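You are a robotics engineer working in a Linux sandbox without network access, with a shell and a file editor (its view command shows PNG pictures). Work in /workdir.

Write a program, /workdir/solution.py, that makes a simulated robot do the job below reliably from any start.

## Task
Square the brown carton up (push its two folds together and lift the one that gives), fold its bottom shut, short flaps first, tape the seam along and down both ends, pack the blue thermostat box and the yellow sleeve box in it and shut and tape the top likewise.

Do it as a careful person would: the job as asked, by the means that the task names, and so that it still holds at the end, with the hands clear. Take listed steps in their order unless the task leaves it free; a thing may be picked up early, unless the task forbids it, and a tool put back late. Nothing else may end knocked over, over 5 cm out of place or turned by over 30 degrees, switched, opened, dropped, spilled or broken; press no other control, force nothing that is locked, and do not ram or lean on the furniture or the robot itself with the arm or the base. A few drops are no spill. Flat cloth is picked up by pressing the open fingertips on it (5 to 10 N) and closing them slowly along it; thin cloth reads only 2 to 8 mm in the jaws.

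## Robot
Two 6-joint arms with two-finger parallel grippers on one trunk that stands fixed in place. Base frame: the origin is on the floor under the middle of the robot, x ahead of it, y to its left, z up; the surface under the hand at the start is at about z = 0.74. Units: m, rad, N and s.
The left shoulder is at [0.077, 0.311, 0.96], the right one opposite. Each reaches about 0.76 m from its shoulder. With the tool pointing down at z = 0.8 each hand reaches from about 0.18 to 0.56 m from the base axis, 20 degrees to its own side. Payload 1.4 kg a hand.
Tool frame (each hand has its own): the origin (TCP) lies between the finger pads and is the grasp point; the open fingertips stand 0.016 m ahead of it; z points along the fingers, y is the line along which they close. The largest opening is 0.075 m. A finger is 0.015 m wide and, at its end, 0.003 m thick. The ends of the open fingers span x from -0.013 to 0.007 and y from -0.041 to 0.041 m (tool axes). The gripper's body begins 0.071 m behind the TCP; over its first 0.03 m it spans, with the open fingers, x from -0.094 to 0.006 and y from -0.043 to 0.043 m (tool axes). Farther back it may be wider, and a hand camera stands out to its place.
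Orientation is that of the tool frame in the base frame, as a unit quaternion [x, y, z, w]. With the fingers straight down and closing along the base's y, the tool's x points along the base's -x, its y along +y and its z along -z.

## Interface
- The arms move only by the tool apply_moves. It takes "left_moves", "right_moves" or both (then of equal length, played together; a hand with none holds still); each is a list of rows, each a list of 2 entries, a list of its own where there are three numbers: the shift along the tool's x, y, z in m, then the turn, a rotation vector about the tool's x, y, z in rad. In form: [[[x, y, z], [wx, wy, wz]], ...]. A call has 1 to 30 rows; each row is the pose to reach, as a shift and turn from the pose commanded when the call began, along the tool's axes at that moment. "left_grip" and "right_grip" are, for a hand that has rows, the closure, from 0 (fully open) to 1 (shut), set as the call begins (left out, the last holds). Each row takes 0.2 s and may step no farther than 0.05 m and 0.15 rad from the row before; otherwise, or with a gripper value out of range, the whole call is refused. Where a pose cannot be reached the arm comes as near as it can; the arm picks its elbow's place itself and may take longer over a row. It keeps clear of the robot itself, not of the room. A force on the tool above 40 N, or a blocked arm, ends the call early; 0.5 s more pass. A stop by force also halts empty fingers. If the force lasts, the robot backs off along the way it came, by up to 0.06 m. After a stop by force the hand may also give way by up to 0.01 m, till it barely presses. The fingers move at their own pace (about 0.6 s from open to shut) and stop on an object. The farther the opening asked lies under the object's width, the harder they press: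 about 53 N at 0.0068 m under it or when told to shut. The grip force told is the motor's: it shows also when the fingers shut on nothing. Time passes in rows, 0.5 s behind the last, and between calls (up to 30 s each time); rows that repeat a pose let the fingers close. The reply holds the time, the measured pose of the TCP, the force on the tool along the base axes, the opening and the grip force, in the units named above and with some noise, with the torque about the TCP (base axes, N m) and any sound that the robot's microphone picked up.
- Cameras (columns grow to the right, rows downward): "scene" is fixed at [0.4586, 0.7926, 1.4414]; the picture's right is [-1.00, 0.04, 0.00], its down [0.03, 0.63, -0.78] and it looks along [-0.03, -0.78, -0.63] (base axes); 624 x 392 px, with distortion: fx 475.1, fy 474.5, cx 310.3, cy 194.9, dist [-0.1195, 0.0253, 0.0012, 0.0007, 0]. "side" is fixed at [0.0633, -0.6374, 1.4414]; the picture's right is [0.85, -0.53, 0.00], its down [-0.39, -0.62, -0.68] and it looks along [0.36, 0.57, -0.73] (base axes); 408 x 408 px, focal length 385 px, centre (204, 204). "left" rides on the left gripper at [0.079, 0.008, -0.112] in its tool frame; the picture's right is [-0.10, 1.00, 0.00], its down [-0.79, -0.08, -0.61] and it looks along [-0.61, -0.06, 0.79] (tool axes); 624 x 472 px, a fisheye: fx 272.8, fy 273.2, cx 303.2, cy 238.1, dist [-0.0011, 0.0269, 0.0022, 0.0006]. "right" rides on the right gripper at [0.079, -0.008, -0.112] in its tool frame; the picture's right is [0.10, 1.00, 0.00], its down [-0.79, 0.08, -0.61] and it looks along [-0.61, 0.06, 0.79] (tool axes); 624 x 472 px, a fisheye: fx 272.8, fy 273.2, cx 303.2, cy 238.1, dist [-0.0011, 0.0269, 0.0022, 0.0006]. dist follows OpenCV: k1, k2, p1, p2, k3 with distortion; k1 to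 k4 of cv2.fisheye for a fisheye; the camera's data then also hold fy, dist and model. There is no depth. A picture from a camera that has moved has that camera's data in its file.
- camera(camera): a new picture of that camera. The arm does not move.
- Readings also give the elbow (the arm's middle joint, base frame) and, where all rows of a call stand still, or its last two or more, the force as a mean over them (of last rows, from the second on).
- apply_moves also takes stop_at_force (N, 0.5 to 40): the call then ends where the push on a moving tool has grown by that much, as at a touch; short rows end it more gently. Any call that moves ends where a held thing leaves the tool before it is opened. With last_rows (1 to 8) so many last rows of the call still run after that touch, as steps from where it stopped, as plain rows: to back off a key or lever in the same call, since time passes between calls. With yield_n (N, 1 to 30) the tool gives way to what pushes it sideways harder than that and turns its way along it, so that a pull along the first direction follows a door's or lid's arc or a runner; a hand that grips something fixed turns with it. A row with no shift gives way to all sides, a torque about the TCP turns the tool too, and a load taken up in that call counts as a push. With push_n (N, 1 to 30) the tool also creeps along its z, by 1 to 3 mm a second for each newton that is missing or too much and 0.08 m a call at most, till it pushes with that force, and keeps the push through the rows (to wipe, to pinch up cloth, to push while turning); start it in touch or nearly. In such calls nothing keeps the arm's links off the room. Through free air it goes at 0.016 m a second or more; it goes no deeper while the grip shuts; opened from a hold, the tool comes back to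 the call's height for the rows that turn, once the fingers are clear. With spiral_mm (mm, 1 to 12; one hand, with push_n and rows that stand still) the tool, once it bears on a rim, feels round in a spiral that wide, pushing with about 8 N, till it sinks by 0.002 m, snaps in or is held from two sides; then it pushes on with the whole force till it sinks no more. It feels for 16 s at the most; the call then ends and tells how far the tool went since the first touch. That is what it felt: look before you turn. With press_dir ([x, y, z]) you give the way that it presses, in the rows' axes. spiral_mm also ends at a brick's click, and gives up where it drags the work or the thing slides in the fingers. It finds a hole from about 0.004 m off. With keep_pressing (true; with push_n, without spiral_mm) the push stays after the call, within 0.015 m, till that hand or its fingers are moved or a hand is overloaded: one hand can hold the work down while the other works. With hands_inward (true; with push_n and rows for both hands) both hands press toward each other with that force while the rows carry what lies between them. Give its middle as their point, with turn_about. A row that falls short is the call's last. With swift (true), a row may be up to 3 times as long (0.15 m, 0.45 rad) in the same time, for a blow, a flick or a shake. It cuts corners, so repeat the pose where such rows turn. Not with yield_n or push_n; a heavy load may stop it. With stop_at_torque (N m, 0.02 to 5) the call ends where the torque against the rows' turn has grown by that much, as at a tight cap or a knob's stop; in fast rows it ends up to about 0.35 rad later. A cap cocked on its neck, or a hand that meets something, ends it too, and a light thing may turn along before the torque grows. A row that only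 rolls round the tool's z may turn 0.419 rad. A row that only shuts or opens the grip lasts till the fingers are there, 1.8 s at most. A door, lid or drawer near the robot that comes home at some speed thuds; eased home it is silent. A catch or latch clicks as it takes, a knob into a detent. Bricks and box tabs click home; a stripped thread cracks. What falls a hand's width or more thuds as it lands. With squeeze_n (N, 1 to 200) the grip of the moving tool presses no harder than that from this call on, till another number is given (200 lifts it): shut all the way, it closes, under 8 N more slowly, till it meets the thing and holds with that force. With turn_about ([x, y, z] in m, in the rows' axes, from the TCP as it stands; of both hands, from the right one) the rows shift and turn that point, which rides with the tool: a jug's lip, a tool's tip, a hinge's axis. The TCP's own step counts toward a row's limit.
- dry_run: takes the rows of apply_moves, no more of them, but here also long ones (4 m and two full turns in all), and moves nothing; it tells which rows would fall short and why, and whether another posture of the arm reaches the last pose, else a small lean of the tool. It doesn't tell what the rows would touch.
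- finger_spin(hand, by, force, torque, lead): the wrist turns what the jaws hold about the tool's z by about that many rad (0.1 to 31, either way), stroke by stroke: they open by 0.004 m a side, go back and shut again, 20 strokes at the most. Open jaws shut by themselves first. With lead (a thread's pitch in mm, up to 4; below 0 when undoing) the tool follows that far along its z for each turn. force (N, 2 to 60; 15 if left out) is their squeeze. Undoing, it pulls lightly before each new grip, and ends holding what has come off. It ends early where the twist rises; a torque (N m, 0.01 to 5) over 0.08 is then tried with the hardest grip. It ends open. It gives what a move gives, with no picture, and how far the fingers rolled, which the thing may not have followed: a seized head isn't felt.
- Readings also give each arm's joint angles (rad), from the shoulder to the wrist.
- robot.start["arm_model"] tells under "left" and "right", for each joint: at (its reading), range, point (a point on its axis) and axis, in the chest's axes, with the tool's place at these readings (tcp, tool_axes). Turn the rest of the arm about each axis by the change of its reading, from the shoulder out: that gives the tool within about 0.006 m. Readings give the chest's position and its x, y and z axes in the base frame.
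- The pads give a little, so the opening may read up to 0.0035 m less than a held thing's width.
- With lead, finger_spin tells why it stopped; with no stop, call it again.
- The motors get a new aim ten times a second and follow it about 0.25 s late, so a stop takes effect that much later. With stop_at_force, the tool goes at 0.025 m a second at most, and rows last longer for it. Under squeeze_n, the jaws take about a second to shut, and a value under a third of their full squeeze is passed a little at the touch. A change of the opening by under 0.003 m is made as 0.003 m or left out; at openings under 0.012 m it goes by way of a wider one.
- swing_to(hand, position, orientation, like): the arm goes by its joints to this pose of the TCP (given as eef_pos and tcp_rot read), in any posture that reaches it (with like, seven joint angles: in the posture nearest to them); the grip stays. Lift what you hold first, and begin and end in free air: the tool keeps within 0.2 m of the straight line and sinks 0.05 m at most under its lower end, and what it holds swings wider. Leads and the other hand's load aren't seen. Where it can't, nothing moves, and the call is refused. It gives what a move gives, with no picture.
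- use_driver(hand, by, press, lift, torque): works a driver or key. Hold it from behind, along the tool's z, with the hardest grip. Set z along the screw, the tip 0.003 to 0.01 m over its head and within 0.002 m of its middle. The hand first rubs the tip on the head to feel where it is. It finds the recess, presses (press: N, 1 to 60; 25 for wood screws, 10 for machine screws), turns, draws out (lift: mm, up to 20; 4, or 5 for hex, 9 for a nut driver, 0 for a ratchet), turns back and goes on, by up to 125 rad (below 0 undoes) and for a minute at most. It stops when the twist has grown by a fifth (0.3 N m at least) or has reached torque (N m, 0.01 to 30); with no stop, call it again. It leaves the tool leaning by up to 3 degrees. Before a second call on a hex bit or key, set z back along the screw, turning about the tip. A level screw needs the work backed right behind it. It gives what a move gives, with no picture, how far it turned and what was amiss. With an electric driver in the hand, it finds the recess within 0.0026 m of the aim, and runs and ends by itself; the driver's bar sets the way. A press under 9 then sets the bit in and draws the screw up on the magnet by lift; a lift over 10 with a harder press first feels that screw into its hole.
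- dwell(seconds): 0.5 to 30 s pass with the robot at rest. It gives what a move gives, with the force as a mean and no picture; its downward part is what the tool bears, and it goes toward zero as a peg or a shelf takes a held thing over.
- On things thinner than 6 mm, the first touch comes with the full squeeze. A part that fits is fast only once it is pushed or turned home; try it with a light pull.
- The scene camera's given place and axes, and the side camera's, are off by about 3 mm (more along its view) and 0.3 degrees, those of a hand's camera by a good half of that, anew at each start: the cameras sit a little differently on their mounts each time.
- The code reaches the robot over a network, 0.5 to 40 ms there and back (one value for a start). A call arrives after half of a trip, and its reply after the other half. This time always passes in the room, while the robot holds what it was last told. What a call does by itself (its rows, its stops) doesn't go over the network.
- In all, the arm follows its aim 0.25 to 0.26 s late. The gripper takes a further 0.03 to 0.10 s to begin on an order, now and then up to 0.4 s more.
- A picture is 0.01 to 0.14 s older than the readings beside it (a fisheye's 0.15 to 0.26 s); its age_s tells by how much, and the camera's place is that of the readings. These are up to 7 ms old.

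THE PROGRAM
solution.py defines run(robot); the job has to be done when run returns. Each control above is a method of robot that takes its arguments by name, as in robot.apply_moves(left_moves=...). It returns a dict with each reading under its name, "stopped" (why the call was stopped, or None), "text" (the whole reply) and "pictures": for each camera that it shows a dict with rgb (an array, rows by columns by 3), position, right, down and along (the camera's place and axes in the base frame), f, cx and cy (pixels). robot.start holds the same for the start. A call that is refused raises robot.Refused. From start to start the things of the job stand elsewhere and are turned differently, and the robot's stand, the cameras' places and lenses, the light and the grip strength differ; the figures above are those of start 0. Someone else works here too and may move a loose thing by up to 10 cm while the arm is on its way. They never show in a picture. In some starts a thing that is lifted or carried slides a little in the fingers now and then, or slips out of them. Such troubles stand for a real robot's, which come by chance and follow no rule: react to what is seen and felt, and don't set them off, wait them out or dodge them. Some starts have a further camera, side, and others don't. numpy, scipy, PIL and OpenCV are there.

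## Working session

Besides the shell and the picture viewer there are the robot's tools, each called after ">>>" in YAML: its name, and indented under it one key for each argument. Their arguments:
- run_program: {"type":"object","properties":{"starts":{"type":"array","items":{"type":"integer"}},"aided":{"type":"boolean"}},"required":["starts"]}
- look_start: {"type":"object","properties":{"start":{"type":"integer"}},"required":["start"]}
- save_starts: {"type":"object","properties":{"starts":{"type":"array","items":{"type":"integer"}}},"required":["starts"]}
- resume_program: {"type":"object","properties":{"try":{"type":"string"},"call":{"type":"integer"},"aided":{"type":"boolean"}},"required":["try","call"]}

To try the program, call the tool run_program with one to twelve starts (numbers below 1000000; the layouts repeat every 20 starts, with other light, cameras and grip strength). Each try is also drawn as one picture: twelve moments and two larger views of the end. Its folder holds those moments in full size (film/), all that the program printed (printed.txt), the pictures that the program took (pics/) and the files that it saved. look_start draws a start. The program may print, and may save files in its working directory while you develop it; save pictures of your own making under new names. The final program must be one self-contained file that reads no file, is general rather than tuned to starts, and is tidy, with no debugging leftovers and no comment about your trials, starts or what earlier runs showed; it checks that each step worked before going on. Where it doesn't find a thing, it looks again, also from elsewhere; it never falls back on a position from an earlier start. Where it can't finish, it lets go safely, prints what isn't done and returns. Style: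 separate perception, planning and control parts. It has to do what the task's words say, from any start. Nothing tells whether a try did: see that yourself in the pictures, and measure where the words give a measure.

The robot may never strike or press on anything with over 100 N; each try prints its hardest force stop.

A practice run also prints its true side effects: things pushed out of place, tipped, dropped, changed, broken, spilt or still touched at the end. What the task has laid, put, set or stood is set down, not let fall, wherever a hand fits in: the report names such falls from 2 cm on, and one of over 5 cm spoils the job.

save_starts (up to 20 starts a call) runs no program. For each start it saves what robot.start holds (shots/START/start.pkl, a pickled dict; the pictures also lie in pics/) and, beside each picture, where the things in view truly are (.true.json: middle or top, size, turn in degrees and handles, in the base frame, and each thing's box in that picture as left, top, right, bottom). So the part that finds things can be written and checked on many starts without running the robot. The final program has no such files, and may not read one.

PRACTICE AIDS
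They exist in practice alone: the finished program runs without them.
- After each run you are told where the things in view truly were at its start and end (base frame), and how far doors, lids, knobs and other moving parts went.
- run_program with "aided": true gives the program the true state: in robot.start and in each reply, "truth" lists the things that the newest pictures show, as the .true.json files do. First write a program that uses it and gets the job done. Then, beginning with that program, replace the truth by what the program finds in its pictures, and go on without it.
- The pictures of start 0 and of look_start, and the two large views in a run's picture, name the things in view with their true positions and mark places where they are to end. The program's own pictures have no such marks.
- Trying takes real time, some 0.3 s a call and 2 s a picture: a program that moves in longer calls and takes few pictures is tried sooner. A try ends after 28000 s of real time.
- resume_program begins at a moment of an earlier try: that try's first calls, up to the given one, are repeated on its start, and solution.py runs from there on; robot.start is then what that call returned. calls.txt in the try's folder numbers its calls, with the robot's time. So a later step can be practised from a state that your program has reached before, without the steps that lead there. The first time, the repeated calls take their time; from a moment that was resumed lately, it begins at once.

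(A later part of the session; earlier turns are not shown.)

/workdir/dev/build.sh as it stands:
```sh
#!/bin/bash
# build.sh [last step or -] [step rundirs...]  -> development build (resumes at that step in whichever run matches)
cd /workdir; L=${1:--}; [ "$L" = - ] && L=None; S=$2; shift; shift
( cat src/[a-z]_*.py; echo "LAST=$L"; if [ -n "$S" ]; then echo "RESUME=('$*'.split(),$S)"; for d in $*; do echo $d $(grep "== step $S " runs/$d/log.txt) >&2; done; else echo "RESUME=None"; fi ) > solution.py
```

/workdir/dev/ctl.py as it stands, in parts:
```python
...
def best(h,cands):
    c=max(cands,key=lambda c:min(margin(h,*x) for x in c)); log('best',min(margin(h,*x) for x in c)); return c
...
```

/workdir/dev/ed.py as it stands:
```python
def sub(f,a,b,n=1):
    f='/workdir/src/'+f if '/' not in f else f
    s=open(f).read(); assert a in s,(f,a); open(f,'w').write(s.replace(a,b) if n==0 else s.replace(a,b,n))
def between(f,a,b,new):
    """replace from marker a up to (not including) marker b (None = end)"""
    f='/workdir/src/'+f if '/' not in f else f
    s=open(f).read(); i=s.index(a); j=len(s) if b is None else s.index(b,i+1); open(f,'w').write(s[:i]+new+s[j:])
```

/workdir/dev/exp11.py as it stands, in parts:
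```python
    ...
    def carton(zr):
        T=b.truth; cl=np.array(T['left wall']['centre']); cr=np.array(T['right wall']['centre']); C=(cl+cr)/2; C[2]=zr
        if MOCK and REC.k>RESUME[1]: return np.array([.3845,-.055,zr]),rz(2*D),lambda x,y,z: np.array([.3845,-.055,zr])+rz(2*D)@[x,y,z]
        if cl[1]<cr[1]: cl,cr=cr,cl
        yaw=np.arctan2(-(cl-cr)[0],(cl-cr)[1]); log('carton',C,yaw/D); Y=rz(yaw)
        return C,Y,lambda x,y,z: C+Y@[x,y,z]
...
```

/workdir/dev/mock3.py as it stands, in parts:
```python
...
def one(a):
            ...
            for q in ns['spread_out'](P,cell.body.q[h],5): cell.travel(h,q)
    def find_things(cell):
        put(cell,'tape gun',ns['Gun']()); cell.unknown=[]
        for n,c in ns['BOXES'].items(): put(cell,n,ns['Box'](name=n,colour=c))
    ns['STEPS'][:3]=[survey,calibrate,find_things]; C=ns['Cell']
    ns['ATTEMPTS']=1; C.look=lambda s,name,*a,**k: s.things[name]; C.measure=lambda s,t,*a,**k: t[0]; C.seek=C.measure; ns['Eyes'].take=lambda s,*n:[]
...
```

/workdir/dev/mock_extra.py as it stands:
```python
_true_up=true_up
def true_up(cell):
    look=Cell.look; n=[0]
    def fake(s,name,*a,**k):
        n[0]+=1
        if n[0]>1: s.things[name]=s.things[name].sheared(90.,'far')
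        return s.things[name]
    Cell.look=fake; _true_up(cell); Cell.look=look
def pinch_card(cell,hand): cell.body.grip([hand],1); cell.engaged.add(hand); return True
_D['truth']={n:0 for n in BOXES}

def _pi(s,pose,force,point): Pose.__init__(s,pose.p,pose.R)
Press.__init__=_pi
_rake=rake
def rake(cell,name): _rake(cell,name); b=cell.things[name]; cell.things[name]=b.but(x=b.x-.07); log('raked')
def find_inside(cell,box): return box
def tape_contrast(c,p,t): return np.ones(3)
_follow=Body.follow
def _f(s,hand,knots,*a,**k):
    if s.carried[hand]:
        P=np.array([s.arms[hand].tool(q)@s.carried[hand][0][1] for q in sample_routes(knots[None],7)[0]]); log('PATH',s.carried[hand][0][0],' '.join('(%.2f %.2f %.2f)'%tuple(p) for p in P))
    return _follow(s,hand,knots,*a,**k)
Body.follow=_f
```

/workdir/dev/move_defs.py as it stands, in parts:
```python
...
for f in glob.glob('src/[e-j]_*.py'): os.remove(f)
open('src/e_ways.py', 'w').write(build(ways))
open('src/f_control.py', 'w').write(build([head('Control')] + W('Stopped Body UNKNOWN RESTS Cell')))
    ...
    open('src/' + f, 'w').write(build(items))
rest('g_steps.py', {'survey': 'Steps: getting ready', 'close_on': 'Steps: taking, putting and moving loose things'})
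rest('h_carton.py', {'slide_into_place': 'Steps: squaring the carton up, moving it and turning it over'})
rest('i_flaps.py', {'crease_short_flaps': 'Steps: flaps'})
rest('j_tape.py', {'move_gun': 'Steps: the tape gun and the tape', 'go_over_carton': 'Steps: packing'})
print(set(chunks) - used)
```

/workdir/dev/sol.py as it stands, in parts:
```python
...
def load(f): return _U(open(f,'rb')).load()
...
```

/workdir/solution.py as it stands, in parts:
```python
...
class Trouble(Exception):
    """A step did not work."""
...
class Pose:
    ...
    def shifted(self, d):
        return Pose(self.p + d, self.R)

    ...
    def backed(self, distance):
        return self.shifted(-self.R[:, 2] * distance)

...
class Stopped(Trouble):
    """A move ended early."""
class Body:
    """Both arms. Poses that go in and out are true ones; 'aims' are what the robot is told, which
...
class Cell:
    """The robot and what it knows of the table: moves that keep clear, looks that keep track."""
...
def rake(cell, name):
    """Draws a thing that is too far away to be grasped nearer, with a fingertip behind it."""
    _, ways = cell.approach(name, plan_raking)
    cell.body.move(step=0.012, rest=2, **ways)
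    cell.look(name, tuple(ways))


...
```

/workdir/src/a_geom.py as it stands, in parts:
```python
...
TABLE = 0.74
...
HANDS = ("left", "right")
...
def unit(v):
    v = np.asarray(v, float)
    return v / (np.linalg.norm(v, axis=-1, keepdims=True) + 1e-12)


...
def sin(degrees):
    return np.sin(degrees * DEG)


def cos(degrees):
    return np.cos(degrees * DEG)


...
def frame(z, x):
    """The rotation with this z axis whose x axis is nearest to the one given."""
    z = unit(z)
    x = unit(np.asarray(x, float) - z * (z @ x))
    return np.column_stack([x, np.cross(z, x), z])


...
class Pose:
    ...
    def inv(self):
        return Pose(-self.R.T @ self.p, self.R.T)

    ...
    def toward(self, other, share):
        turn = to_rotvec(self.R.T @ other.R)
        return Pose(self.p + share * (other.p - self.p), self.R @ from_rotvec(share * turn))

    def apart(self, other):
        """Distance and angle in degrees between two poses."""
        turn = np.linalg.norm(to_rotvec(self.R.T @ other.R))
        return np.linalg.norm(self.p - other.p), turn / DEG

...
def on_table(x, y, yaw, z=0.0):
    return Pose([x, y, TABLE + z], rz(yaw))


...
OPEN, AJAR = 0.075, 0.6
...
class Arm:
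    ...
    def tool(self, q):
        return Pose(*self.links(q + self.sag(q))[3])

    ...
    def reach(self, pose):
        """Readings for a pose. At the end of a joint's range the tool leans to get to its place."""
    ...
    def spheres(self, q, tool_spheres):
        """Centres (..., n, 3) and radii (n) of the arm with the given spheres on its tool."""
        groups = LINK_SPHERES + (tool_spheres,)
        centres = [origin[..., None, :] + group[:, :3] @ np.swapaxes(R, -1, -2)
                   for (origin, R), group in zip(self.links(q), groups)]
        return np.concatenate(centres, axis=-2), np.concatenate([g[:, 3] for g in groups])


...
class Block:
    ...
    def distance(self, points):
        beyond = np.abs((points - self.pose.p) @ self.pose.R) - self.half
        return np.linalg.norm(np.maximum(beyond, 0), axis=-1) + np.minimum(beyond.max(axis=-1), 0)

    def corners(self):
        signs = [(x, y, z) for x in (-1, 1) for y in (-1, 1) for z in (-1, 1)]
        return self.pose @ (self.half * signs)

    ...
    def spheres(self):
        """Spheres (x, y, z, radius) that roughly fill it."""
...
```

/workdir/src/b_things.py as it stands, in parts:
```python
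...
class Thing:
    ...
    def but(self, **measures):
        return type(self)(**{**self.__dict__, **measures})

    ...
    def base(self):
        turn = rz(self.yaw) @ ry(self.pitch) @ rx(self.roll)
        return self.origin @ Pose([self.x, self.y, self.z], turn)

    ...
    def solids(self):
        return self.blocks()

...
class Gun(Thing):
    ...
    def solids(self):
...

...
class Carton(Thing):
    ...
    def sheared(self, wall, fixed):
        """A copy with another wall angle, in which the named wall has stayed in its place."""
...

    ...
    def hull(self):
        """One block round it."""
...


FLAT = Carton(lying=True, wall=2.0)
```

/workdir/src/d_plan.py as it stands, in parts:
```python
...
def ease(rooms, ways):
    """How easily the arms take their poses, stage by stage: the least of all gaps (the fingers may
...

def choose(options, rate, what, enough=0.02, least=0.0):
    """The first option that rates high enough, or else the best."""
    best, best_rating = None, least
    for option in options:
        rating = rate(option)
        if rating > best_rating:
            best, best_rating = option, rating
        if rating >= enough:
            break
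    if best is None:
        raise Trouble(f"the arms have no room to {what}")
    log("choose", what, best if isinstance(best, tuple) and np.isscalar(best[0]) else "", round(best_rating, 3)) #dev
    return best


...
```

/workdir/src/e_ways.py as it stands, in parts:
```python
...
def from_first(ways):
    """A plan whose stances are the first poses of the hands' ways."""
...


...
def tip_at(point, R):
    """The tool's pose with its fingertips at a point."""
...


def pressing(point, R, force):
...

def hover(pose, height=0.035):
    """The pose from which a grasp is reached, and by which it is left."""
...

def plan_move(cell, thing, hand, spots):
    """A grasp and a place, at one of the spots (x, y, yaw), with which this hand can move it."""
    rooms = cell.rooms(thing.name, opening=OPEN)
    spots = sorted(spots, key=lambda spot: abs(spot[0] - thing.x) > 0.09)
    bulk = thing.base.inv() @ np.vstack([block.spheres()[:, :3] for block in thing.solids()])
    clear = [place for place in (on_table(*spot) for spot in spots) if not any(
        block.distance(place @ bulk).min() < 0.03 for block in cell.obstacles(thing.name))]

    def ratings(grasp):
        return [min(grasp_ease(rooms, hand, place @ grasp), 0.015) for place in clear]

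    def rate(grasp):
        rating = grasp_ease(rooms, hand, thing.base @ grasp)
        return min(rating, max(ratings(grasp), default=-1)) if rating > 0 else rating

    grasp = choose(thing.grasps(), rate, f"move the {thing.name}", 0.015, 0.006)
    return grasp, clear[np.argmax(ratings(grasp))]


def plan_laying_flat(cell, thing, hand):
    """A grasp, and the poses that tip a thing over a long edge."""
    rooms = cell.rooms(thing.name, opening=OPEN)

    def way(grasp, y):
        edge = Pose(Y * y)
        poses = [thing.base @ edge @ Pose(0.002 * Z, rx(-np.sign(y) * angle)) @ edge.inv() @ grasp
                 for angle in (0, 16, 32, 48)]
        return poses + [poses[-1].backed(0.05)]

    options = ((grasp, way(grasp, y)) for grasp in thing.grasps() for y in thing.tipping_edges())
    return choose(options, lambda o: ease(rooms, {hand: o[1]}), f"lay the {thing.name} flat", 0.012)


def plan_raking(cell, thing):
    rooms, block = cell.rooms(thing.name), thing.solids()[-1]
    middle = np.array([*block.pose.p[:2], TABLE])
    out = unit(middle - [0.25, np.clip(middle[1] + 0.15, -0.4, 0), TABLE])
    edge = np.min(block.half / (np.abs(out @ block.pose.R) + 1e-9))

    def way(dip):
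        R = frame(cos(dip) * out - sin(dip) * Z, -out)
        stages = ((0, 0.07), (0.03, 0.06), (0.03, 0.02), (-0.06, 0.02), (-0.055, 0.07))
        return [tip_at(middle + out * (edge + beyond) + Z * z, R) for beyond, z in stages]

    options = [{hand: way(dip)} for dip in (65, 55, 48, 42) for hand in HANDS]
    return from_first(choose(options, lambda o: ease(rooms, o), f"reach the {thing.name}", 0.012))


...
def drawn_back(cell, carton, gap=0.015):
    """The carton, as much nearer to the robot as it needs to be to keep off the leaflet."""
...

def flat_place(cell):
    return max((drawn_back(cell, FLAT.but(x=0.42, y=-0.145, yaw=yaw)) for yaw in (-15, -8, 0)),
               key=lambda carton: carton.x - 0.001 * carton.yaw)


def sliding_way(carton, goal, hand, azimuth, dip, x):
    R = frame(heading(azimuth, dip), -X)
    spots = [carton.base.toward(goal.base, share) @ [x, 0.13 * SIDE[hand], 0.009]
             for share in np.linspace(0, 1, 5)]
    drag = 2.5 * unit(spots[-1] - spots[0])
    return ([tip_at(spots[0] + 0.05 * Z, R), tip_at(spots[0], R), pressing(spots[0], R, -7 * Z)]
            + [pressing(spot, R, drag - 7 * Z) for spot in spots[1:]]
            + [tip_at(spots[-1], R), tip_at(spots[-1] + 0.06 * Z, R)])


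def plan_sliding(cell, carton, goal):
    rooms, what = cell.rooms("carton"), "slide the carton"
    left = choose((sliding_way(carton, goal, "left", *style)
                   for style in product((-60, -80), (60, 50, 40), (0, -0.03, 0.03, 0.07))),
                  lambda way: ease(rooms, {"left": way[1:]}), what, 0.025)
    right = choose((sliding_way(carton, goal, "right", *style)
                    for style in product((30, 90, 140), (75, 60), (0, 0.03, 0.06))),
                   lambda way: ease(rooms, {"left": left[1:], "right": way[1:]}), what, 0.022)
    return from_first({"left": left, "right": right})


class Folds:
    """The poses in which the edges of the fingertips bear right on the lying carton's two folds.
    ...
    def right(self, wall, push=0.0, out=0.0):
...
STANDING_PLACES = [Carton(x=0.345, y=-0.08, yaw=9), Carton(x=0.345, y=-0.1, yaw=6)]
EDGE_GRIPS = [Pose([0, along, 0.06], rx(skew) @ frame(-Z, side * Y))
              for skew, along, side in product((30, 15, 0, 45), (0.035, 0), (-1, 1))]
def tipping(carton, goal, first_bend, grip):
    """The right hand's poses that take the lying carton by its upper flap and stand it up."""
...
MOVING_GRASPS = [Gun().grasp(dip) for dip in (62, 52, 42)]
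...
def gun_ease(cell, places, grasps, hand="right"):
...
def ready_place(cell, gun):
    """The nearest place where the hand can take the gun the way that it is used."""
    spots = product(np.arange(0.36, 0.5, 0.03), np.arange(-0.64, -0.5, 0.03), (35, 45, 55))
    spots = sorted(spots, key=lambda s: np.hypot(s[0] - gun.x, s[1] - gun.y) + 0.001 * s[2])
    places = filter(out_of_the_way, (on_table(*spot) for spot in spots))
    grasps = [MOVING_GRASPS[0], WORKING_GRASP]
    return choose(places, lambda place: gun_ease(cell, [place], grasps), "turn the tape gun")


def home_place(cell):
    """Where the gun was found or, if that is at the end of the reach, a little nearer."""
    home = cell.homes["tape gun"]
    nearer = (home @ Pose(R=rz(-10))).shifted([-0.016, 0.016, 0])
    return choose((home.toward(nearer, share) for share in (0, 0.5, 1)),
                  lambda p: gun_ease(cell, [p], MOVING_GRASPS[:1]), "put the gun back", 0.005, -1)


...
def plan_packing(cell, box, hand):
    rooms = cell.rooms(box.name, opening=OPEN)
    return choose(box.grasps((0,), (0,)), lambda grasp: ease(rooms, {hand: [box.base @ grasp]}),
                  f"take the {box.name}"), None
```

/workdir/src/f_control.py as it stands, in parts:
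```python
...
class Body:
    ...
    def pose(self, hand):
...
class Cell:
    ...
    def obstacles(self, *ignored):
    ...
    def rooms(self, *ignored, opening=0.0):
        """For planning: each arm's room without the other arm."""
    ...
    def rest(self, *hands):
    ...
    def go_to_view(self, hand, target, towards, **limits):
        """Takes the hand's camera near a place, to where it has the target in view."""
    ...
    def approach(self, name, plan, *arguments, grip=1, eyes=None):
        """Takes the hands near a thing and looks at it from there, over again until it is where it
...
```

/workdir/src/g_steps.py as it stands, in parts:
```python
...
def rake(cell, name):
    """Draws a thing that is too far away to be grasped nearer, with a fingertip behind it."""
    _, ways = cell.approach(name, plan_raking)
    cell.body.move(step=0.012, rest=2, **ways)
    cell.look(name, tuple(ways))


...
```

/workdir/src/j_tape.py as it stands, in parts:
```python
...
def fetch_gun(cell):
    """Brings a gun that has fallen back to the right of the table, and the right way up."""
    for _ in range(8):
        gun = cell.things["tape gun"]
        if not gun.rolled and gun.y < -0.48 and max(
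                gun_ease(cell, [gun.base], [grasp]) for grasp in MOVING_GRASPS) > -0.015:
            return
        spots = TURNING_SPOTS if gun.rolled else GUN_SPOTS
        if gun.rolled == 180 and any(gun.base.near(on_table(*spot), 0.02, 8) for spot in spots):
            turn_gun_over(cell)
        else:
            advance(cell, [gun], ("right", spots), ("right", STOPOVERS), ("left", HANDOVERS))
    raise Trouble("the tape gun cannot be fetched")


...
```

```bash
cd /workdir && grep -l raked /tmp/mock/*/log.txt | tr '\n' ' '; dev/sp <<'E'
for k in (113,130):
    cell=load(f'/tmp/mock/{k}/step4.pkl')[0]; carton=cell.things['carton']; goal=flat_place(cell); rooms=cell.rooms('carton'); print(k,carton.x,carton.y,carton.yaw,goal.x,goal.yaw)
    R=sorted(((round(ease(rooms,{'left':sliding_way(carton,goal,'left',*s)[1:]}),3),s) for s in product((-60,-80,-100,-115),(70,60,50,40,32),(0,-.03,.03,.07,.1))),reverse=True); print(R[:8])
    R2=[r for r in R if r[1][0] in(-60,-80) and r[1][1] in (60,50,40) and r[1][2]<.08]; print(R2[:3]); why(rooms,{'left':sliding_way(carton,goal,'left',*R2[0][1])[1:]})
    left=sliding_way(carton,goal,'left',*R[0][1])
    Q=sorted(((round(ease(rooms,{'left':left[1:],'right':sliding_way(carton,goal,'right',*s)[1:]}),3),s) for s in product((-30,30,60,90,140),(88,75,60),(0,.03,.06,.09))),reverse=True); print(Q[:8])
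cell=load('/tmp/mock/144/step6.pkl')[0]; carton=cell.things['carton']; print(144,carton.x,carton.y,carton.yaw,carton.wall)
wide, shut = cell.rooms("carton", opening=OPEN), cell.rooms("carton")
goals = [place.sheared(carton.wall, "far") for place in STANDING_PLACES]
O=sorted(((min(ease(wide, {"right": w[:3]}), ease(shut, {"right": w[3:]})),i,w) for i,w in enumerate(tipping(carton,g,b,gr) for g,b,gr in product(goals,(32,45,55),EDGE_GRIPS))),key=lambda o:-o[0])
for o in O[:3]: print(o[:2]); why(shut,{'right':o[2]})
print([min(b.distance(g.hull().corners()).min() for b in cell.things['leaflet'].solids()) for g in goals])
E
grep -v "^ \[" /tmp/mock/167/log.txt | grep -v TEXT | cut -c1-140 | sed -n '3,4p'; grep -v "^ \[" /tmp/mock/167/log.txt | grep -v TEXT | cut -c1-140 | tail -8
```

```text
/tmp/mock/114/log.txt /tmp/mock/126/log.txt /tmp/mock/127/log.txt /tmp/mock/131/log.txt /tmp/mock/143/log.txt /tmp/mock/147/log.txt /tmp/mock/151/log.txt /tmp/mock/157/log.txt /tmp/mock/17/log.txt /tmp/mock/7/log.txt 113 0.28300000000000003 -0.34786169413500645 29.030162757961676 0.42 -15
[(0.022, (-115, 70, 0)), (0.019, (-115, 60, 0)), (0.018, (-100, 70, 0.03)), (0.018, (-100, 70, 0)), (0.009, (-80, 70, 0.03)), (0.009, (-100, 60, 0.03)), (0.009, (-100, 60, 0)), (0.007, (-115, 50, 0))]
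[(-0.001, (-80, 60, 0.07)), (-0.004, (-80, 60, 0.03)), (-0.004, (-80, 60, 0))]
left: margin 0.46 (pose 7 joint 2) shelf -0.001 (p0 s44) table 0.039 (p3 s18) mastI 0.120 (p0 s7) shelfI 0.003 (p0 s44) blocks 0.075 (p5 s31)
[(0.022, (140, 88, 0.09)), (0.022, (140, 88, 0.06)), (0.022, (140, 88, 0.03)), (0.022, (140, 88, 0)), (0.022, (140, 75, 0.03)), (0.022, (140, 75, 0)), (0.022, (90, 88, 0.09)), (0.022, (90, 88, 0.06))]
130 0.31555857749723765 -0.27420709896752254 38.12179042102918 0.42 -15
[(0.018, (-80, 40, 0.1)), (0.017, (-80, 32, 0.1)), (0.017, (-115, 70, -0.03)), (0.011, (-115, 60, -0.03)), (0.01, (-100, 70, 0)), (0.01, (-100, 70, -0.03)), (0.004, (-100, 32, 0.03)), (0.003, (-100, 50, 0.03))]
[(-0.003, (-80, 50, 0.07)), (-0.005, (-80, 40, 0.07)), (-0.006, (-80, 60, 0.07))]
left: margin 0.33 (pose 7 joint 2) shelf -0.003 (p0 s44) table 0.037 (p0 s18) mastI 0.160 (p0 s7) shelfI 0.007 (p0 s44) blocks 0.086 (p5 s31)
[(0.018, (140, 88, 0.09)), (0.018, (140, 88, 0.06)), (0.018, (140, 88, 0.03)), (0.018, (140, 88, 0)), (0.018, (140, 75, 0.03)), (0.018, (140, 75, 0)), (0.018, (90, 88, 0.09)), (0.018, (90, 88, 0.06))]
144 0.31332470217206093 -0.10292352398274862 0 64.0
(-0.004829434999824277, 40)
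right: margin -0.03 (pose 7 joint 3) shelf 0.029 (p0 s18) table 0.164 (p0 s18) mastI 0.076 (p0 s40) shelfI 0.028 (p0 s19) blocks 0.144 (p7 s25)
(-0.004829434999824277, 88)
right: margin 0.03 (pose 7 joint 3) shelf 0.029 (p0 s18) table 0.164 (p0 s18) mastI 0.076 (p0 s40) shelfI 0.028 (p0 s19) blocks 0.145 (p7 s25)
(-0.005204309144708646, 42)
right: margin 0.06 (pose 7 joint 3) shelf 0.029 (p0 s18) table 0.163 (p0 s18) mastI 0.085 (p0 s40) shelfI 0.027 (p0 s19) blocks 0.143 (p7 s25)
[0.04033529356031009, 0.048533791985815464]
cal right [ 0.184 -0.818 -0.442 -6.699  2.916  0.434]
cal left [-0.136  0.869 -0.132  8.001 -0.975 -3.152]
held [-0.  0. -0.]
PATH 5.0 (0.50 -0.57 0.83) (0.51 -0.51 0.87) (0.50 -0.46 0.89) (0.49 -0.43 0.90) (0.50 -0.38 0.94) (0.52 -0.32 0.99) (0.53 -0.24 1.07)
PATH 5.0 (0.35 -0.02 1.11) (0.40 -0.09 1.08) (0.43 -0.16 1.06) (0.46 -0.24 1.04) (0.49 -0.32 1.00) (0.52 -0.44 0.91) (0.49 -0.57 0.80)
tape [100. 100. 100.]
== step 10 turn_over at call 124 t=339 real=13
choose take the carton between them  0.016
!! retry the arms have no room to take the carton between them
!! Trouble('the arms have no room to take the carton between them') 
```

```bash
cd /workdir && grep -n "choose(" src/*.py | wc -l; python3 - <<'E'
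exec(open('dev/ed.py').read())
sub('d_plan.py', '''def choose(options, rate, what, enough=0.02, least=0.0):
    """The first option that rates high enough, or else the best."""''', '''def choose(options, rate, what, enough=0.02, least=-0.007):
    """The first option that rates high enough, or else the best. The arms' spheres are a little
    larger than the arms, so a slight overlap will do at a pinch."""''')
sub('e_ways.py', '''    return choose(options, lambda o: ease(rooms, {hand: o[1]}), f"lay the {thing.name} flat", 0.012)''',
 '''    return choose(options, lambda o: ease(rooms, {hand: o[1]}), f"tip the {thing.name}", 0.012, 0)''')
sub('e_ways.py', '''f"take the {box.name}"), None''', '''f"take the {box.name}", least=0), None''')
sub('e_ways.py', '''    left = choose((sliding_way(carton, goal, "left", *style)
                   for style in product((-60, -80), (60, 50, 40), (0, -0.03, 0.03, 0.07))),
''', '''    styles = [*product((-60, -80), (60, 50, 40), (0, -0.03, 0.03, 0.07)),
              *product((-100, -115), (70,), (0, -0.03, 0.03))]
    left = choose((sliding_way(carton, goal, "left", *style) for style in styles),
''')
between('e_ways.py', 'def plan_raking', '\n\n# -----', '''def raking_way(block, out, dip):
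    """A fingertip's poses that hook behind a block and draw it in."""
    R = frame(cos(dip) * out - sin(dip) * Z, -out)
    edge = np.min(block.half / (np.abs(out @ block.pose.R) + 1e-9))
    stages = ((0, 0.07), (0.03, 0.06), (0.03, 0.02), (-0.06, 0.02), (-0.055, 0.07))
    return [tip_at([*block.pose.p[:2], TABLE + z] + out * (edge + beyond), R)
            for beyond, z in stages]


def dragging_way(block, out, arm, dip, side):
    """The same with the fingertip pressed on its top, which the outstretched arm reaches sooner."""
    top = block.pose @ (Z * block.half)
    ahead = unit((top - arm.base) * [1, 1, 0])
    R = frame(cos(dip) * ahead - sin(dip) * Z, side * np.cross(Z, ahead))
    end = top - 0.08 * out
    return [tip_at(top + 0.04 * Z, R), tip_at(top, R), pressing(top, R, -6 * Z),
            pressing(end, R, -6 * Z - 3 * out), tip_at(end, R), tip_at(end + 0.04 * Z, R)]


def plan_raking(cell, thing):
    rooms, blocks = cell.rooms(thing.name), thing.solids()
    x, y, _ = blocks[-1].pose.p
    out = unit([x - 0.25, y - np.clip(y + 0.15, -0.4, 0), 0])
    options = [{hand: raking_way(blocks[-1], out, dip)}
               for dip, hand in product((65, 55, 48, 42), HANDS)]
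    options += [{hand: dragging_way(blocks[0], out, rooms[hand].arm, dip, side)}
                for dip, hand, side in product((55, 47, 40, 33), HANDS, (1, -1))]
    return from_first(choose(options, lambda o: ease(rooms, o), f"reach the {thing.name}", 0.012))
''')
E
sed -n '/^def raking_way/,/^def drawn_back/p' src/e_ways.py | tail -14; cat dev/ed.py
```

```text
20
    x, y, _ = blocks[-1].pose.p
    out = unit([x - 0.25, y - np.clip(y + 0.15, -0.4, 0), 0])
    options = [{hand: raking_way(blocks[-1], out, dip)}
               for dip, hand in product((65, 55, 48, 42), HANDS)]
    options += [{hand: dragging_way(blocks[0], out, rooms[hand].arm, dip, side)}
                for dip, hand, side in product((55, 47, 40, 33), HANDS, (1, -1))]
    return from_first(choose(options, lambda o: ease(rooms, o), f"reach the {thing.name}", 0.012))


# ---------------------------------------------------------------------------------------------
# Planning: squaring the carton up, moving it and turning it over
# ---------------------------------------------------------------------------------------------

def drawn_back(cell, carton, gap=0.015):
def sub(f,a,b,n=1):
    f='/workdir/src/'+f if '/' not in f else f
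    s=open(f).read(); assert a in s,(f,a); open(f,'w').write(s.replace(a,b) if n==0 else s.replace(a,b,n))
def between(f,a,b,new):
    """replace from marker a up to (not including) marker b (None = end)"""
    f='/workdir/src/'+f if '/' not in f else f
    s=open(f).read(); i=s.index(a); j=len(s) if b is None else s.index(b,i+1); open(f,'w').write(s[:i]+new+s[j:])
```

```bash
cd /workdir && dev/build.sh - && OMP_NUM_THREADS=1 ERR=1 python3 dev/mock3.py 102 108 113 130 144 146 148 167 $(seq 172 197) > /tmp/m3.txt; head -8 /tmp/m3.txt | cut -c1-10,42-; grep -H '!! retry' /tmp/mock/1??/log.txt | cut -c1-160; grep -H "reach the" /tmp/mock/{102,108,146,148}/log.txt | uniq
```

```text
start 108 {'margin': (0.02, 10), 'fixed': (0.014, 137, 'left'), 'arms': (0.014, 206)}
start 102 {'margin': (0.02, 97), 'fixed': (0.015, 138, 'left'), 'arms': (0.012, 213)}
start 130 {'margin': (0.02, 10), 'fixed': (0.015, 121, 'left'), 'arms': (0.013, 194)}
start 113 {'margin': (0.07, 161), 'fixed': (0.01, 121, 'left'), 'arms': (0.015, 191)}
start 144 {'margin': (0.02, 44), 'fixed': (-0.005, 41, 'right'), 'arms': (0.009, 107)}
start 146 {'margin': (0.07, 162), 'fixed': (0.015, 122, 'left'), 'arms': (0.015, 195)}
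start 148 {'margin': (0.04, 10), 'fixed': (0.012, 133, 'left'), 'arms': (0.015, 201)}
start 167 {'margin': (0.02, 10), 'fixed': (0.011, 129, 'left'), 'arms': (0.016, 197)}
/tmp/mock/102/log.txt:choose reach the yellow sleeve box  0.04
/tmp/mock/102/log.txt:choose reach the tape gun  0.026
/tmp/mock/102/log.txt:choose reach the tape gun  0.04
/tmp/mock/108/log.txt:choose reach the yellow sleeve box  0.04
/tmp/mock/108/log.txt:choose reach the yellow sleeve box  0.036
/tmp/mock/146/log.txt:choose reach the blue thermostat box  0.056
/tmp/mock/148/log.txt:choose reach the yellow sleeve box  0.015
```

```bash
cd /workdir && dev/sp <<'E'
def log(*a): pass
cell=load('/tmp/mock/7/step9.pkl')[0]; arm=cell.body.arms['right']
for x,y,yaw in ((.51,-.72,0),(.53,-.68,30),(.49,-.71,16),(.50,-.72,30),(.53,-.70,30),(.53,-.72,30),(.54,-.73,10),(.55,-.74,30)):
    P=on_table(x,y,yaw); o=[]
    for g in MOVING_GRASPS:
        e=gun_ease(cell,[P],[g]); r=[]
        for p in (P@g,hover(P@g)):
            try: d,a=arm.tool(arm.reach(p)).apart(p); r.append('%.0fmm/%.0f'%(d*1e3,a))
            except Trouble: r.append('X')
        o.append('%.3f %s'%(e,' '.join(r)))
    print(x,y,yaw,'%.3f'%np.linalg.norm(((P@g).p-arm.base)[:2]),' | '.join(o))
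E
```

```text
0.51 -0.72 0 0.583 -0.004 0mm/1 0mm/1 | 0.037 0mm/0 0mm/0 | 0.038 0mm/0 0mm/0
0.53 -0.68 30 0.601 -0.019 1mm/12 1mm/14 | -0.017 1mm/11 1mm/12 | -0.017 1mm/9 1mm/11
0.49 -0.71 16 0.580 -0.009 0mm/5 0mm/6 | -0.005 0mm/2 0mm/3 | 0.010 0mm/0 0mm/0
0.5 -0.72 30 0.610 -0.024 1mm/16 1mm/18 | -0.024 1mm/15 1mm/16 | -0.024 1mm/14 1mm/16
0.53 -0.7 30 0.615 -0.024 1mm/16 1mm/18 | -0.022 1mm/14 1mm/16 | -0.022 1mm/13 1mm/14
0.53 -0.72 30 0.630 -0.029 1mm/20 1mm/21 | -0.028 1mm/18 1mm/19 | -0.027 1mm/17 1mm/18
0.54 -0.73 10 0.621 -0.018 1mm/12 1mm/12 | -0.012 0mm/7 0mm/7 | -0.007 0mm/3 0mm/2
0.55 -0.74 30 0.658 -0.030 X X | -0.030 2mm/25 X | -0.030 2mm/23 1mm/24
```

```bash
cd /workdir && for k in $(seq 0 19); do d=$(ls -d runs/0[6-8]*_start$k | while read x; do grep -lq "fit.* tape g" $x/log.txt 2>/dev/null && grep -q "== step 0" $x/log.txt && echo $x; done | tail -1); echo $k $(grep "fit.* tape g" $d/log.txt | head -1 | sed -E 's/.*(x=[^ ]+ y=[^ ]+ yaw=[^ ]+).*/\1/'); done | paste - - ; grep -l "reach the" runs/0[6-8]*/log.txt | tr '\n' ' '
```

```text
0 x=0.497 y=-0.580 yaw=24	1 x=0.435 y=-0.617 yaw=-0
2 x=0.492 y=-0.678 yaw=15	3 x=0.501 y=-0.715 yaw=-0
4 x=0.370 y=-0.585 yaw=-11	5 x=0.378 y=-0.630 yaw=21
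6 x=0.488 y=-0.590 yaw=10	7 x=0.529 y=-0.686 yaw=30
8 x=0.534 y=-0.646 yaw=-10	9 x=0.485 y=-0.592 yaw=10
10 x=0.388 y=-0.522 yaw=19	11 x=0.434 y=-0.589 yaw=10
12 x=0.452 y=-0.587 yaw=-4	13 x=0.461 y=-0.631 yaw=15
14 x=0.485 y=-0.689 yaw=10	15 x=0.461 y=-0.592 yaw=-2
16 x=0.473 y=-0.698 yaw=-5	17 x=0.489 y=-0.688 yaw=11
18 x=0.335 y=-0.587 yaw=10	19 x=0.515 y=-0.572 yaw=18
runs/066_start7/log.txt runs/081_start17/log.txt 
```

```bash
cd /workdir && python3 - <<'E'
import cv2,glob,numpy as np
F=sorted(glob.glob('runs/087_start1007/film/*.png')); print([f.split('/')[-1] for f in F])
d7=sorted(glob.glob('runs/0[6-8]*_start7'))[-1]; G=sorted(glob.glob(d7+'/film/*.png')); print(d7)
ims=[cv2.resize(cv2.imread(f),(520,330)) for f in (F[0],F[-1],G[0],G[-1])]
cv2.imwrite('v/a.png',np.vstack([np.hstack(ims[:2]),np.hstack(ims[2:])]))
E
d=$(ls -d runs/0[6-8]*_start7 | tail -1); grep "fit.* tape g" $d/log.txt | grep -v pitch | sed -E 's/.*(x=[^ ]+ y=[^ ]+ yaw=[^ ]+).*/\1/' | uniq | tr '\n' ';'
```

```text
['00_0s.png', '01_72s.png', '02_159s.png', '03_309s.png', '04_363s.png', '05_481s.png', '06_564s.png', '07_628s.png', '08_676s.png', '09_725s.png', '10_828s.png', '11_865s.png']
runs/081_start7
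x=0.529 y=-0.686 yaw=30;x=0.528 y=-0.682 yaw=30;x=0.530 y=-0.682 yaw=30;x=0.480 y=-0.610 yaw=35;x=0.479 y=-0.612 yaw=35;x=0.479 y=-0.614 yaw=34;x=0.479 y=-0.615 yaw=35;x=0.481 y=-0.612 yaw=35;x=0.479 y=-0.614 yaw=34;x=0.478 y=-0.617 yaw=33;x=0.479 y=-0.615 yaw=33;x=0.513 y=-0.667 yaw=20;
```

View /workdir/v/a.png

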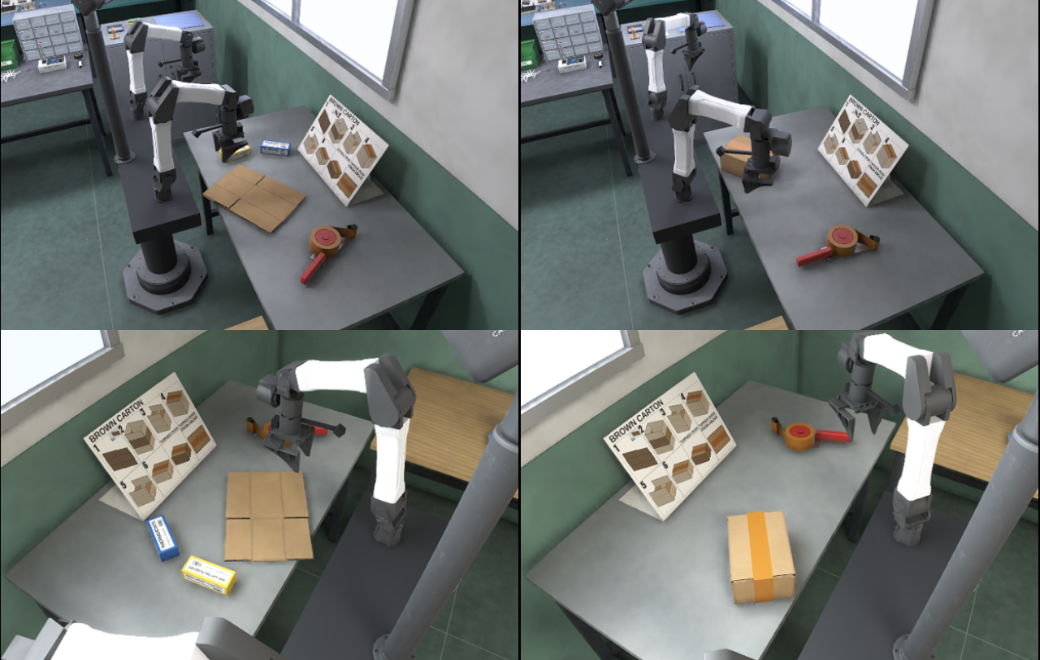

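```bash
cd /workdir && python3 - <<'E'
exec(open('dev/ed.py').read())
sub('j_tape.py', "> -0.015:", "> -0.023:")
sub('g_steps.py', '''    """Draws a thing that is too far away to be grasped nearer, with a fingertip behind it."""
    _, ways = cell.approach(name, plan_raking)
''', '''    """Draws a thing that is too far away to be grasped nearer, with a fingertip."""
    thing, ways = cell.approach(name, plan_raking)
    cell.homes.setdefault(name, thing.base)
''')
sub('e_ways.py', '''    return choose((home.toward(nearer, share) for share in (0, 0.5, 1)),
                  lambda p: gun_ease(cell, [p], MOVING_GRASPS[:1]), "put the gun back", 0.005, -1)
''', '''    for share, wanted in ((0, 0.005), (0.5, 0.005), (1, -0.018)):
        if gun_ease(cell, [home.toward(nearer, share)], MOVING_GRASPS[:1]) > wanted:
            return home.toward(nearer, share)
    return home.toward(nearer, 1.5)
''')
E
dev/build.sh - && OMP_NUM_THREADS=1 ERR=1 python3 dev/mock3.py 7 102 $(seq 198 219) > /tmp/m4.txt; grep -H '!! retry' /tmp/mock/{7,[12]??}/log.txt | cut -c1-160; grep -l "reach the tape" /tmp/mock/*/log.txt | tr '\n' ' '; python3 - <<'E'
for l in open('/tmp/m3.txt').readlines()+open('/tmp/m4.txt').readlines():
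    if '{' in l:
        d=eval(l[l.index('{'):])
        if d and (d['fixed'][0]<0 or d['arms'][0]<0.002): print(l[:10],d)
E
```

```text
/tmp/mock/102/log.txt /tmp/mock/114/log.txt /tmp/mock/127/log.txt /tmp/mock/147/log.txt start 144  {'margin': (0.02, 44), 'fixed': (-0.005, 41, 'right'), 'arms': (0.009, 107)}
start 181  {'margin': (0.06, 1), 'fixed': (-0.01, 92, 'right'), 'arms': (0.016, 199)}
start 184  {'margin': (0.02, 163), 'fixed': (-0.007, 168, 'left'), 'arms': (0.013, 105)}
```

```bash
cd /workdir && for a in "132 27" "181 92" "184 168" "162 83"; do set -- $a; echo "-- $1"; awk -v c="[$2]" '/^== step/{s=$0} $1==c{print s; print p; print $0} {p=$0}' /tmp/mock/$1/log.txt | cut -c1-170; python3 -c "
import json;L=json.load(open('/workdir/dev/layouts.json'));print('  '.join(f'{n[:4]} {v[0]:.2f} {v[1]:.2f} {v[2]:.0f}' for n,v in sorted(L['$1'].items())))"; done; grep "^cal" /tmp/mock/181/log.txt
```

```text
-- 132
== step 5 square_up at call 24 t=54 real=0
   TEXT ['heard: rip snap']
 [27] t=61 l [0.406 0.061 0.747] e[ 0. -0. -0.] 0.0d F[0. 0. 1.] w0.000 r [ 0.297 -0.349  0.748] e[-0. -0. -0.] 0.0d F[-1. -0.  0.] w0.000
blue 0.27 -0.01 -168  cart 0.29 -0.30 2  leaf 0.48 -0.23 -14  tape 0.49 -0.57 -8  yell 0.48 0.19 -77
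-- 181
== step 9 tape_seam at call 87 t=230 real=6
   TEXT ['heard: rip snap']
 [92] t=245 r [ 0.445 -0.628  0.774] e[-0.  0. -0.] 0.0d F[-1.  0. -1.] w0.022
blue 0.27 0.05 -92  cart 0.34 -0.27 -25  leaf 0.63 -0.30 -7  tape 0.48 -0.59 -14  yell 0.53 0.12 16
-- 184
== step 13 fold_flaps at call 148 t=440 real=17
choose tape the carton (0.41, -0.14, 30) -0.007
 [168] t=495 l [ 0.268 -0.08   0.882] e[ 0.  0. -0.] 0.0d F[-1. -0. -0.] w0.003
blue 0.28 0.05 84  cart 0.35 -0.27 8  leaf 0.48 -0.10 3  tape 0.38 -0.54 -19  yell 0.39 0.10 -93
-- 162
== step 9 tape_seam at call 78 t=217 real=7
   TEXT ['heard: rip snap']
 [83] t=230 r [ 0.445 -0.658  0.774] e[-0.  0. -0.] 0.0d F[-1. -1.  0.] w0.022
blue 0.42 -0.11 16  cart 0.46 -0.36 -3  leaf 0.67 -0.33 -16  tape 0.52 -0.65 10  yell 0.51 0.02 42
cal right [ 0.112  0.863 -0.106  2.243  2.162  8.001]
cal left [-0.496 -0.855 -0.058  5.752  1.98   4.359]
```

```bash
cd /workdir && dev/sp <<'E'
def log(*a): pass
for k in (0,4,12,5,18,13,132,144,184,112):
    cell=load(f'/tmp/mock/{k}/step4.pkl')[0]; rooms=cell.rooms('carton','tape gun'); g=flat_place(cell); o=[]
    for y,yaw in product((-.145,-.115),(-15,-8,0)):
        c=drawn_back(cell,FLAT.but(x=.42,y=y,yaw=yaw)); f=Folds(c)
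        o.append('%.3f(%3.0f %3.0f)'%(c.x,1e3*ease(rooms,{'left':[f.left(out=.025),f.left()]}),1e3*ease(rooms,{'right':[f.right(2,out=.025),f.right(20)]})))
    print(k,'%.3f'%g.x,g.yaw,' '.join(o))
E
```

```text
0 0.420 -15 0.420(  8  28) 0.420(  1  28) 0.420( -4  28) 0.420(-14  28) 0.420(-14  28) 0.420(-11  28)
4 0.344 0 0.303(  8 -32) 0.321(  1  -8) 0.344( -4  28) 0.302(-14 -32) 0.320(-14  -9) 0.344(-14  28)
12 0.386 -15 0.386(  8  23) 0.365(  2  28) 0.344( -4  28) 0.394(-14  28) 0.373(-11  28) 0.351(-14  28)
5 0.420 -8 0.411(  8  28) 0.420(  1  28) 0.414( -4  28) 0.414(-14  28) 0.420(-14  28) 0.418(-11  28)
18 0.420 0 0.388(  8  24) 0.406(  1  28) 0.420( -4  28) 0.388(-14  24) 0.406(-14  28) 0.420(-11  28)
13 0.420 -8 0.407(  8  28) 0.420(  1  28) 0.420( -4  28) 0.408(-14  28) 0.420(-14  28) 0.420(-11  28)
132 0.353 -15 0.353( 10 -16) 0.336(  3   2) 0.315( -2  25) 0.361(-10  -9) 0.344(-11   9) 0.322(-12  30)
144 0.313 0 0.276( 10 -32) 0.292(  3 -19) 0.313( -2  30) 0.272(-12 -33) 0.288(-12 -31) 0.310(-12  23)
184 0.328 0 0.288( 10 -31) 0.305(  3 -19) 0.328( -1  31) 0.286(-11 -31) 0.304(-11 -25) 0.327(-11  31)
112 0.343 0 0.308( 10 -36) 0.327(  3 -10) 0.343( -1  31) 0.309(-11 -37) 0.328(-11 -10) 0.344(-11  31)
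```

```bash
cd /workdir && python3 - <<'E'
exec(open('dev/ed.py').read())
between('e_ways.py', 'def flat_place', '\n\ndef sliding_way', '''def flat_place(cell):
    """Where the flat carton is opened: well away from the robot, with room at its right fold."""
    rooms = cell.rooms(*cell.things)
    places = [drawn_back(cell, FLAT.but(x=0.42, y=-0.145, yaw=yaw)) for yaw in (-15, -8, 0)]
    return choose(sorted(places, key=lambda carton: 0.001 * carton.yaw - carton.x),
                  lambda carton: ease(rooms, {"right": [Folds(carton).right(0, out=0.025)]}),
                  "open the carton", 0, -1)
''')
between('e_ways.py', 'def plan_move', '\n    def ratings', '''def clear_places(cell, thing, spots):
    """Those of the spots (x, y, yaw) at which a thing would lie clear of all others, as poses."""
    bulk = thing.base.inv() @ np.vstack([block.spheres()[:, :3] for block in thing.solids()])
    return [place for place in (on_table(*spot) for spot in spots) if not any(
        block.distance(place @ bulk).min() < 0.03 for block in cell.obstacles(thing.name))]


def plan_move(cell, thing, hand, spots):
    """A grasp and a place, at one of the spots, with which this hand can move a thing."""
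    rooms = cell.rooms(thing.name, opening=OPEN)
    clear = clear_places(cell, thing, sorted(spots, key=lambda spot: abs(spot[0] - thing.x) > 0.09))
''')
sub('e_ways.py', "filter(out_of_the_way, (on_table(*spot) for spot in spots))", "filter(out_of_the_way, clear_places(cell, gun, spots))")
E
dev/build.sh - && OMP_NUM_THREADS=1 ERR=1 python3 dev/mock3.py 132 181 162 112 | cut -c1-10,42-; OMP_NUM_THREADS=1 python3 dev/mock3.py 17 4 7 10 | cut -c1-10,42-;  grep -H '!! retry' /tmp/mock/*/log.txt; for k in 17 4 7 10; do diff <(sed 's/real=.*//' /tmp/mock/$k/log.txt | grep -v ^choose) <(sed 's/real=.*//' /tmp/ref/$k.txt | grep -v ^choose) | wc -l; done
```

```text
start 181 {'margin': (0.06, 1), 'fixed': (0.009, 129, 'left'), 'arms': (0.015, 204)}
start 132 {'margin': (0.05, 159), 'fixed': (0.001, 171, 'left'), 'arms': (0.004, 188)}
start 162 {'margin': (0.03, 212), 'fixed': (0.01, 155, 'left'), 'arms': (0.014, 192)}
start 112 {'margin': (0.02, 163), 'fixed': (-0.002, 168, 'left'), 'arms': (0.009, 188)}
start 17 2'margin': (0.05, 22), 'fixed': (0.012, 133, 'left'), 'arms': (0.013, 208)}
start 4 21margin': (0.02, 163), 'fixed': (-0.004, 168, 'left'), 'arms': (0.015, 98)}
start 7 22margin': (0.02, 89), 'fixed': (0.012, 130, 'left'), 'arms': (0.013, 205)}
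start 10 2'margin': (0.1, 160), 'fixed': (0.012, 120, 'left'), 'arms': (0.005, 88)}
0
0
586
0
```

```bash
cd /workdir && python3 - <<'E'
s=open('dev/mock3.py').read()
s=s.replace("""    def find_things(cell):
""","""    def find_things(cell):
        if os.environ.get('CAL'):
            cell.rest('right'); cell.go_to_view("left", [0.46, 0.05, .74], [0.33, 0.15, 1.1], near=0.33, far=0.45); cell.go_to_view("right", [0.44, -0.6, .74], [0.33, -0.55, 1.05], near=0.3, far=0.42)
""");open('dev/mock3.py','w').write(s)
E
dev/build.sh 3 && OMP_NUM_THREADS=1 CAL=1 python3 dev/mock3.py $(seq 100 219) > /tmp/m5.txt;  grep -H '!! retry' /tmp/mock/*/log.txt; python3 - <<'E'
for l in open('/tmp/m5.txt').readlines():
    if '{' in l:
        d=eval(l[l.index('{'):])
        if d and (d['fixed'][0]<0.015 or d['arms'][0]<0.015): print(l[:10],d)
E
```

```text
(no output)
```

```bash
cd /workdir && cat > dev/inject.py <<'E'

# ---- fault injection (practice only)
_I = dict(cell=None, rng=None, n=dict(box=0, gun=0, card=0))
HAZARD, MOST = dict(box=0.014, gun=0.0012, card=0.005), dict(box=3, gun=1, card=2)
_ci = Cell.__init__
def _init(s, robot):
    _ci(s, robot); _I['cell'] = s; _I['rng'] = np.random.default_rng(int(abs(sum(robot.start['pictures']['scene']['position'])) * 1e4))
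Cell.__init__ = _init
_pl = Body._play
def _play(s, rows, closure, **options):
    c = _I['cell']
    for h in rows:
        kind = ('gun' if c.held[h].name == 'tape gun' else 'box') if c.held[h] else 'card' if h in c.engaged and s.closure[h] == 1 else None
        if kind and s.opening[h] > 0.0012 and closure is None and len(rows) == 1 and s.aims[h].apart(rows[h][-1])[0] > 0.015 and _I['n'][kind] < MOST[kind]:
            k = _I['rng'].geometric(HAZARD[kind])
            if k < len(rows[h]):
                _I['n'][kind] += 1; _pl(s, {h: rows[h][:k]}, None); log('!! INJECT', kind, h, s.pose(h).p)
                for cl in (0.0 if kind == 'box' else 0.5 if kind == 'gun' else 0.8, 1.0):
                    with suppress(Stopped): _pl(s, {h: [s.aims[h].backed(0.045 * (kind == 'card') * (cl < 1))] * 4}, cl)
                s.aims[h] = s.readings[h]; s.adrift.add(h)
                raise Stopped('injected slip')
    return _pl(s, rows, closure, **options)
Body._play = _play
E
cp dev/inject.py src/x_exp.py; cat >> src/x_exp.py <<'E'
_rw = raking_way
def raking_way(block, out, dip): return [p.shifted(X) for p in _rw(block, out, dip)]
_pm = plan_move
def plan_move(cell, thing, hand, spots):
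    if thing.x > 0.57: raise Trouble('far')
    return _pm(cell, thing, hand, spots)
_fg = fetch_gun
def fetch_gun(cell):
    if cell.things['tape gun'].x > 0.52 and 'tape gun' not in cell.homes: rake(cell, 'tape gun')
    _fg(cell)
E
sed -i 's/                s.aims\[h\] = s.readings\[h\]; s.adrift.add(h)\n//' src/x_exp.py; python3 - <<'E'
for f in ('/workdir/src/x_exp.py','/workdir/dev/inject.py'):
    s=open(f).read().replace("                s.aims[h] = s.readings[h]; s.adrift.add(h)\n",""); open(f,'w').write(s)
E
dev/build.sh -; python3 -m py_compile solution.py
```

```text
(no output)
```

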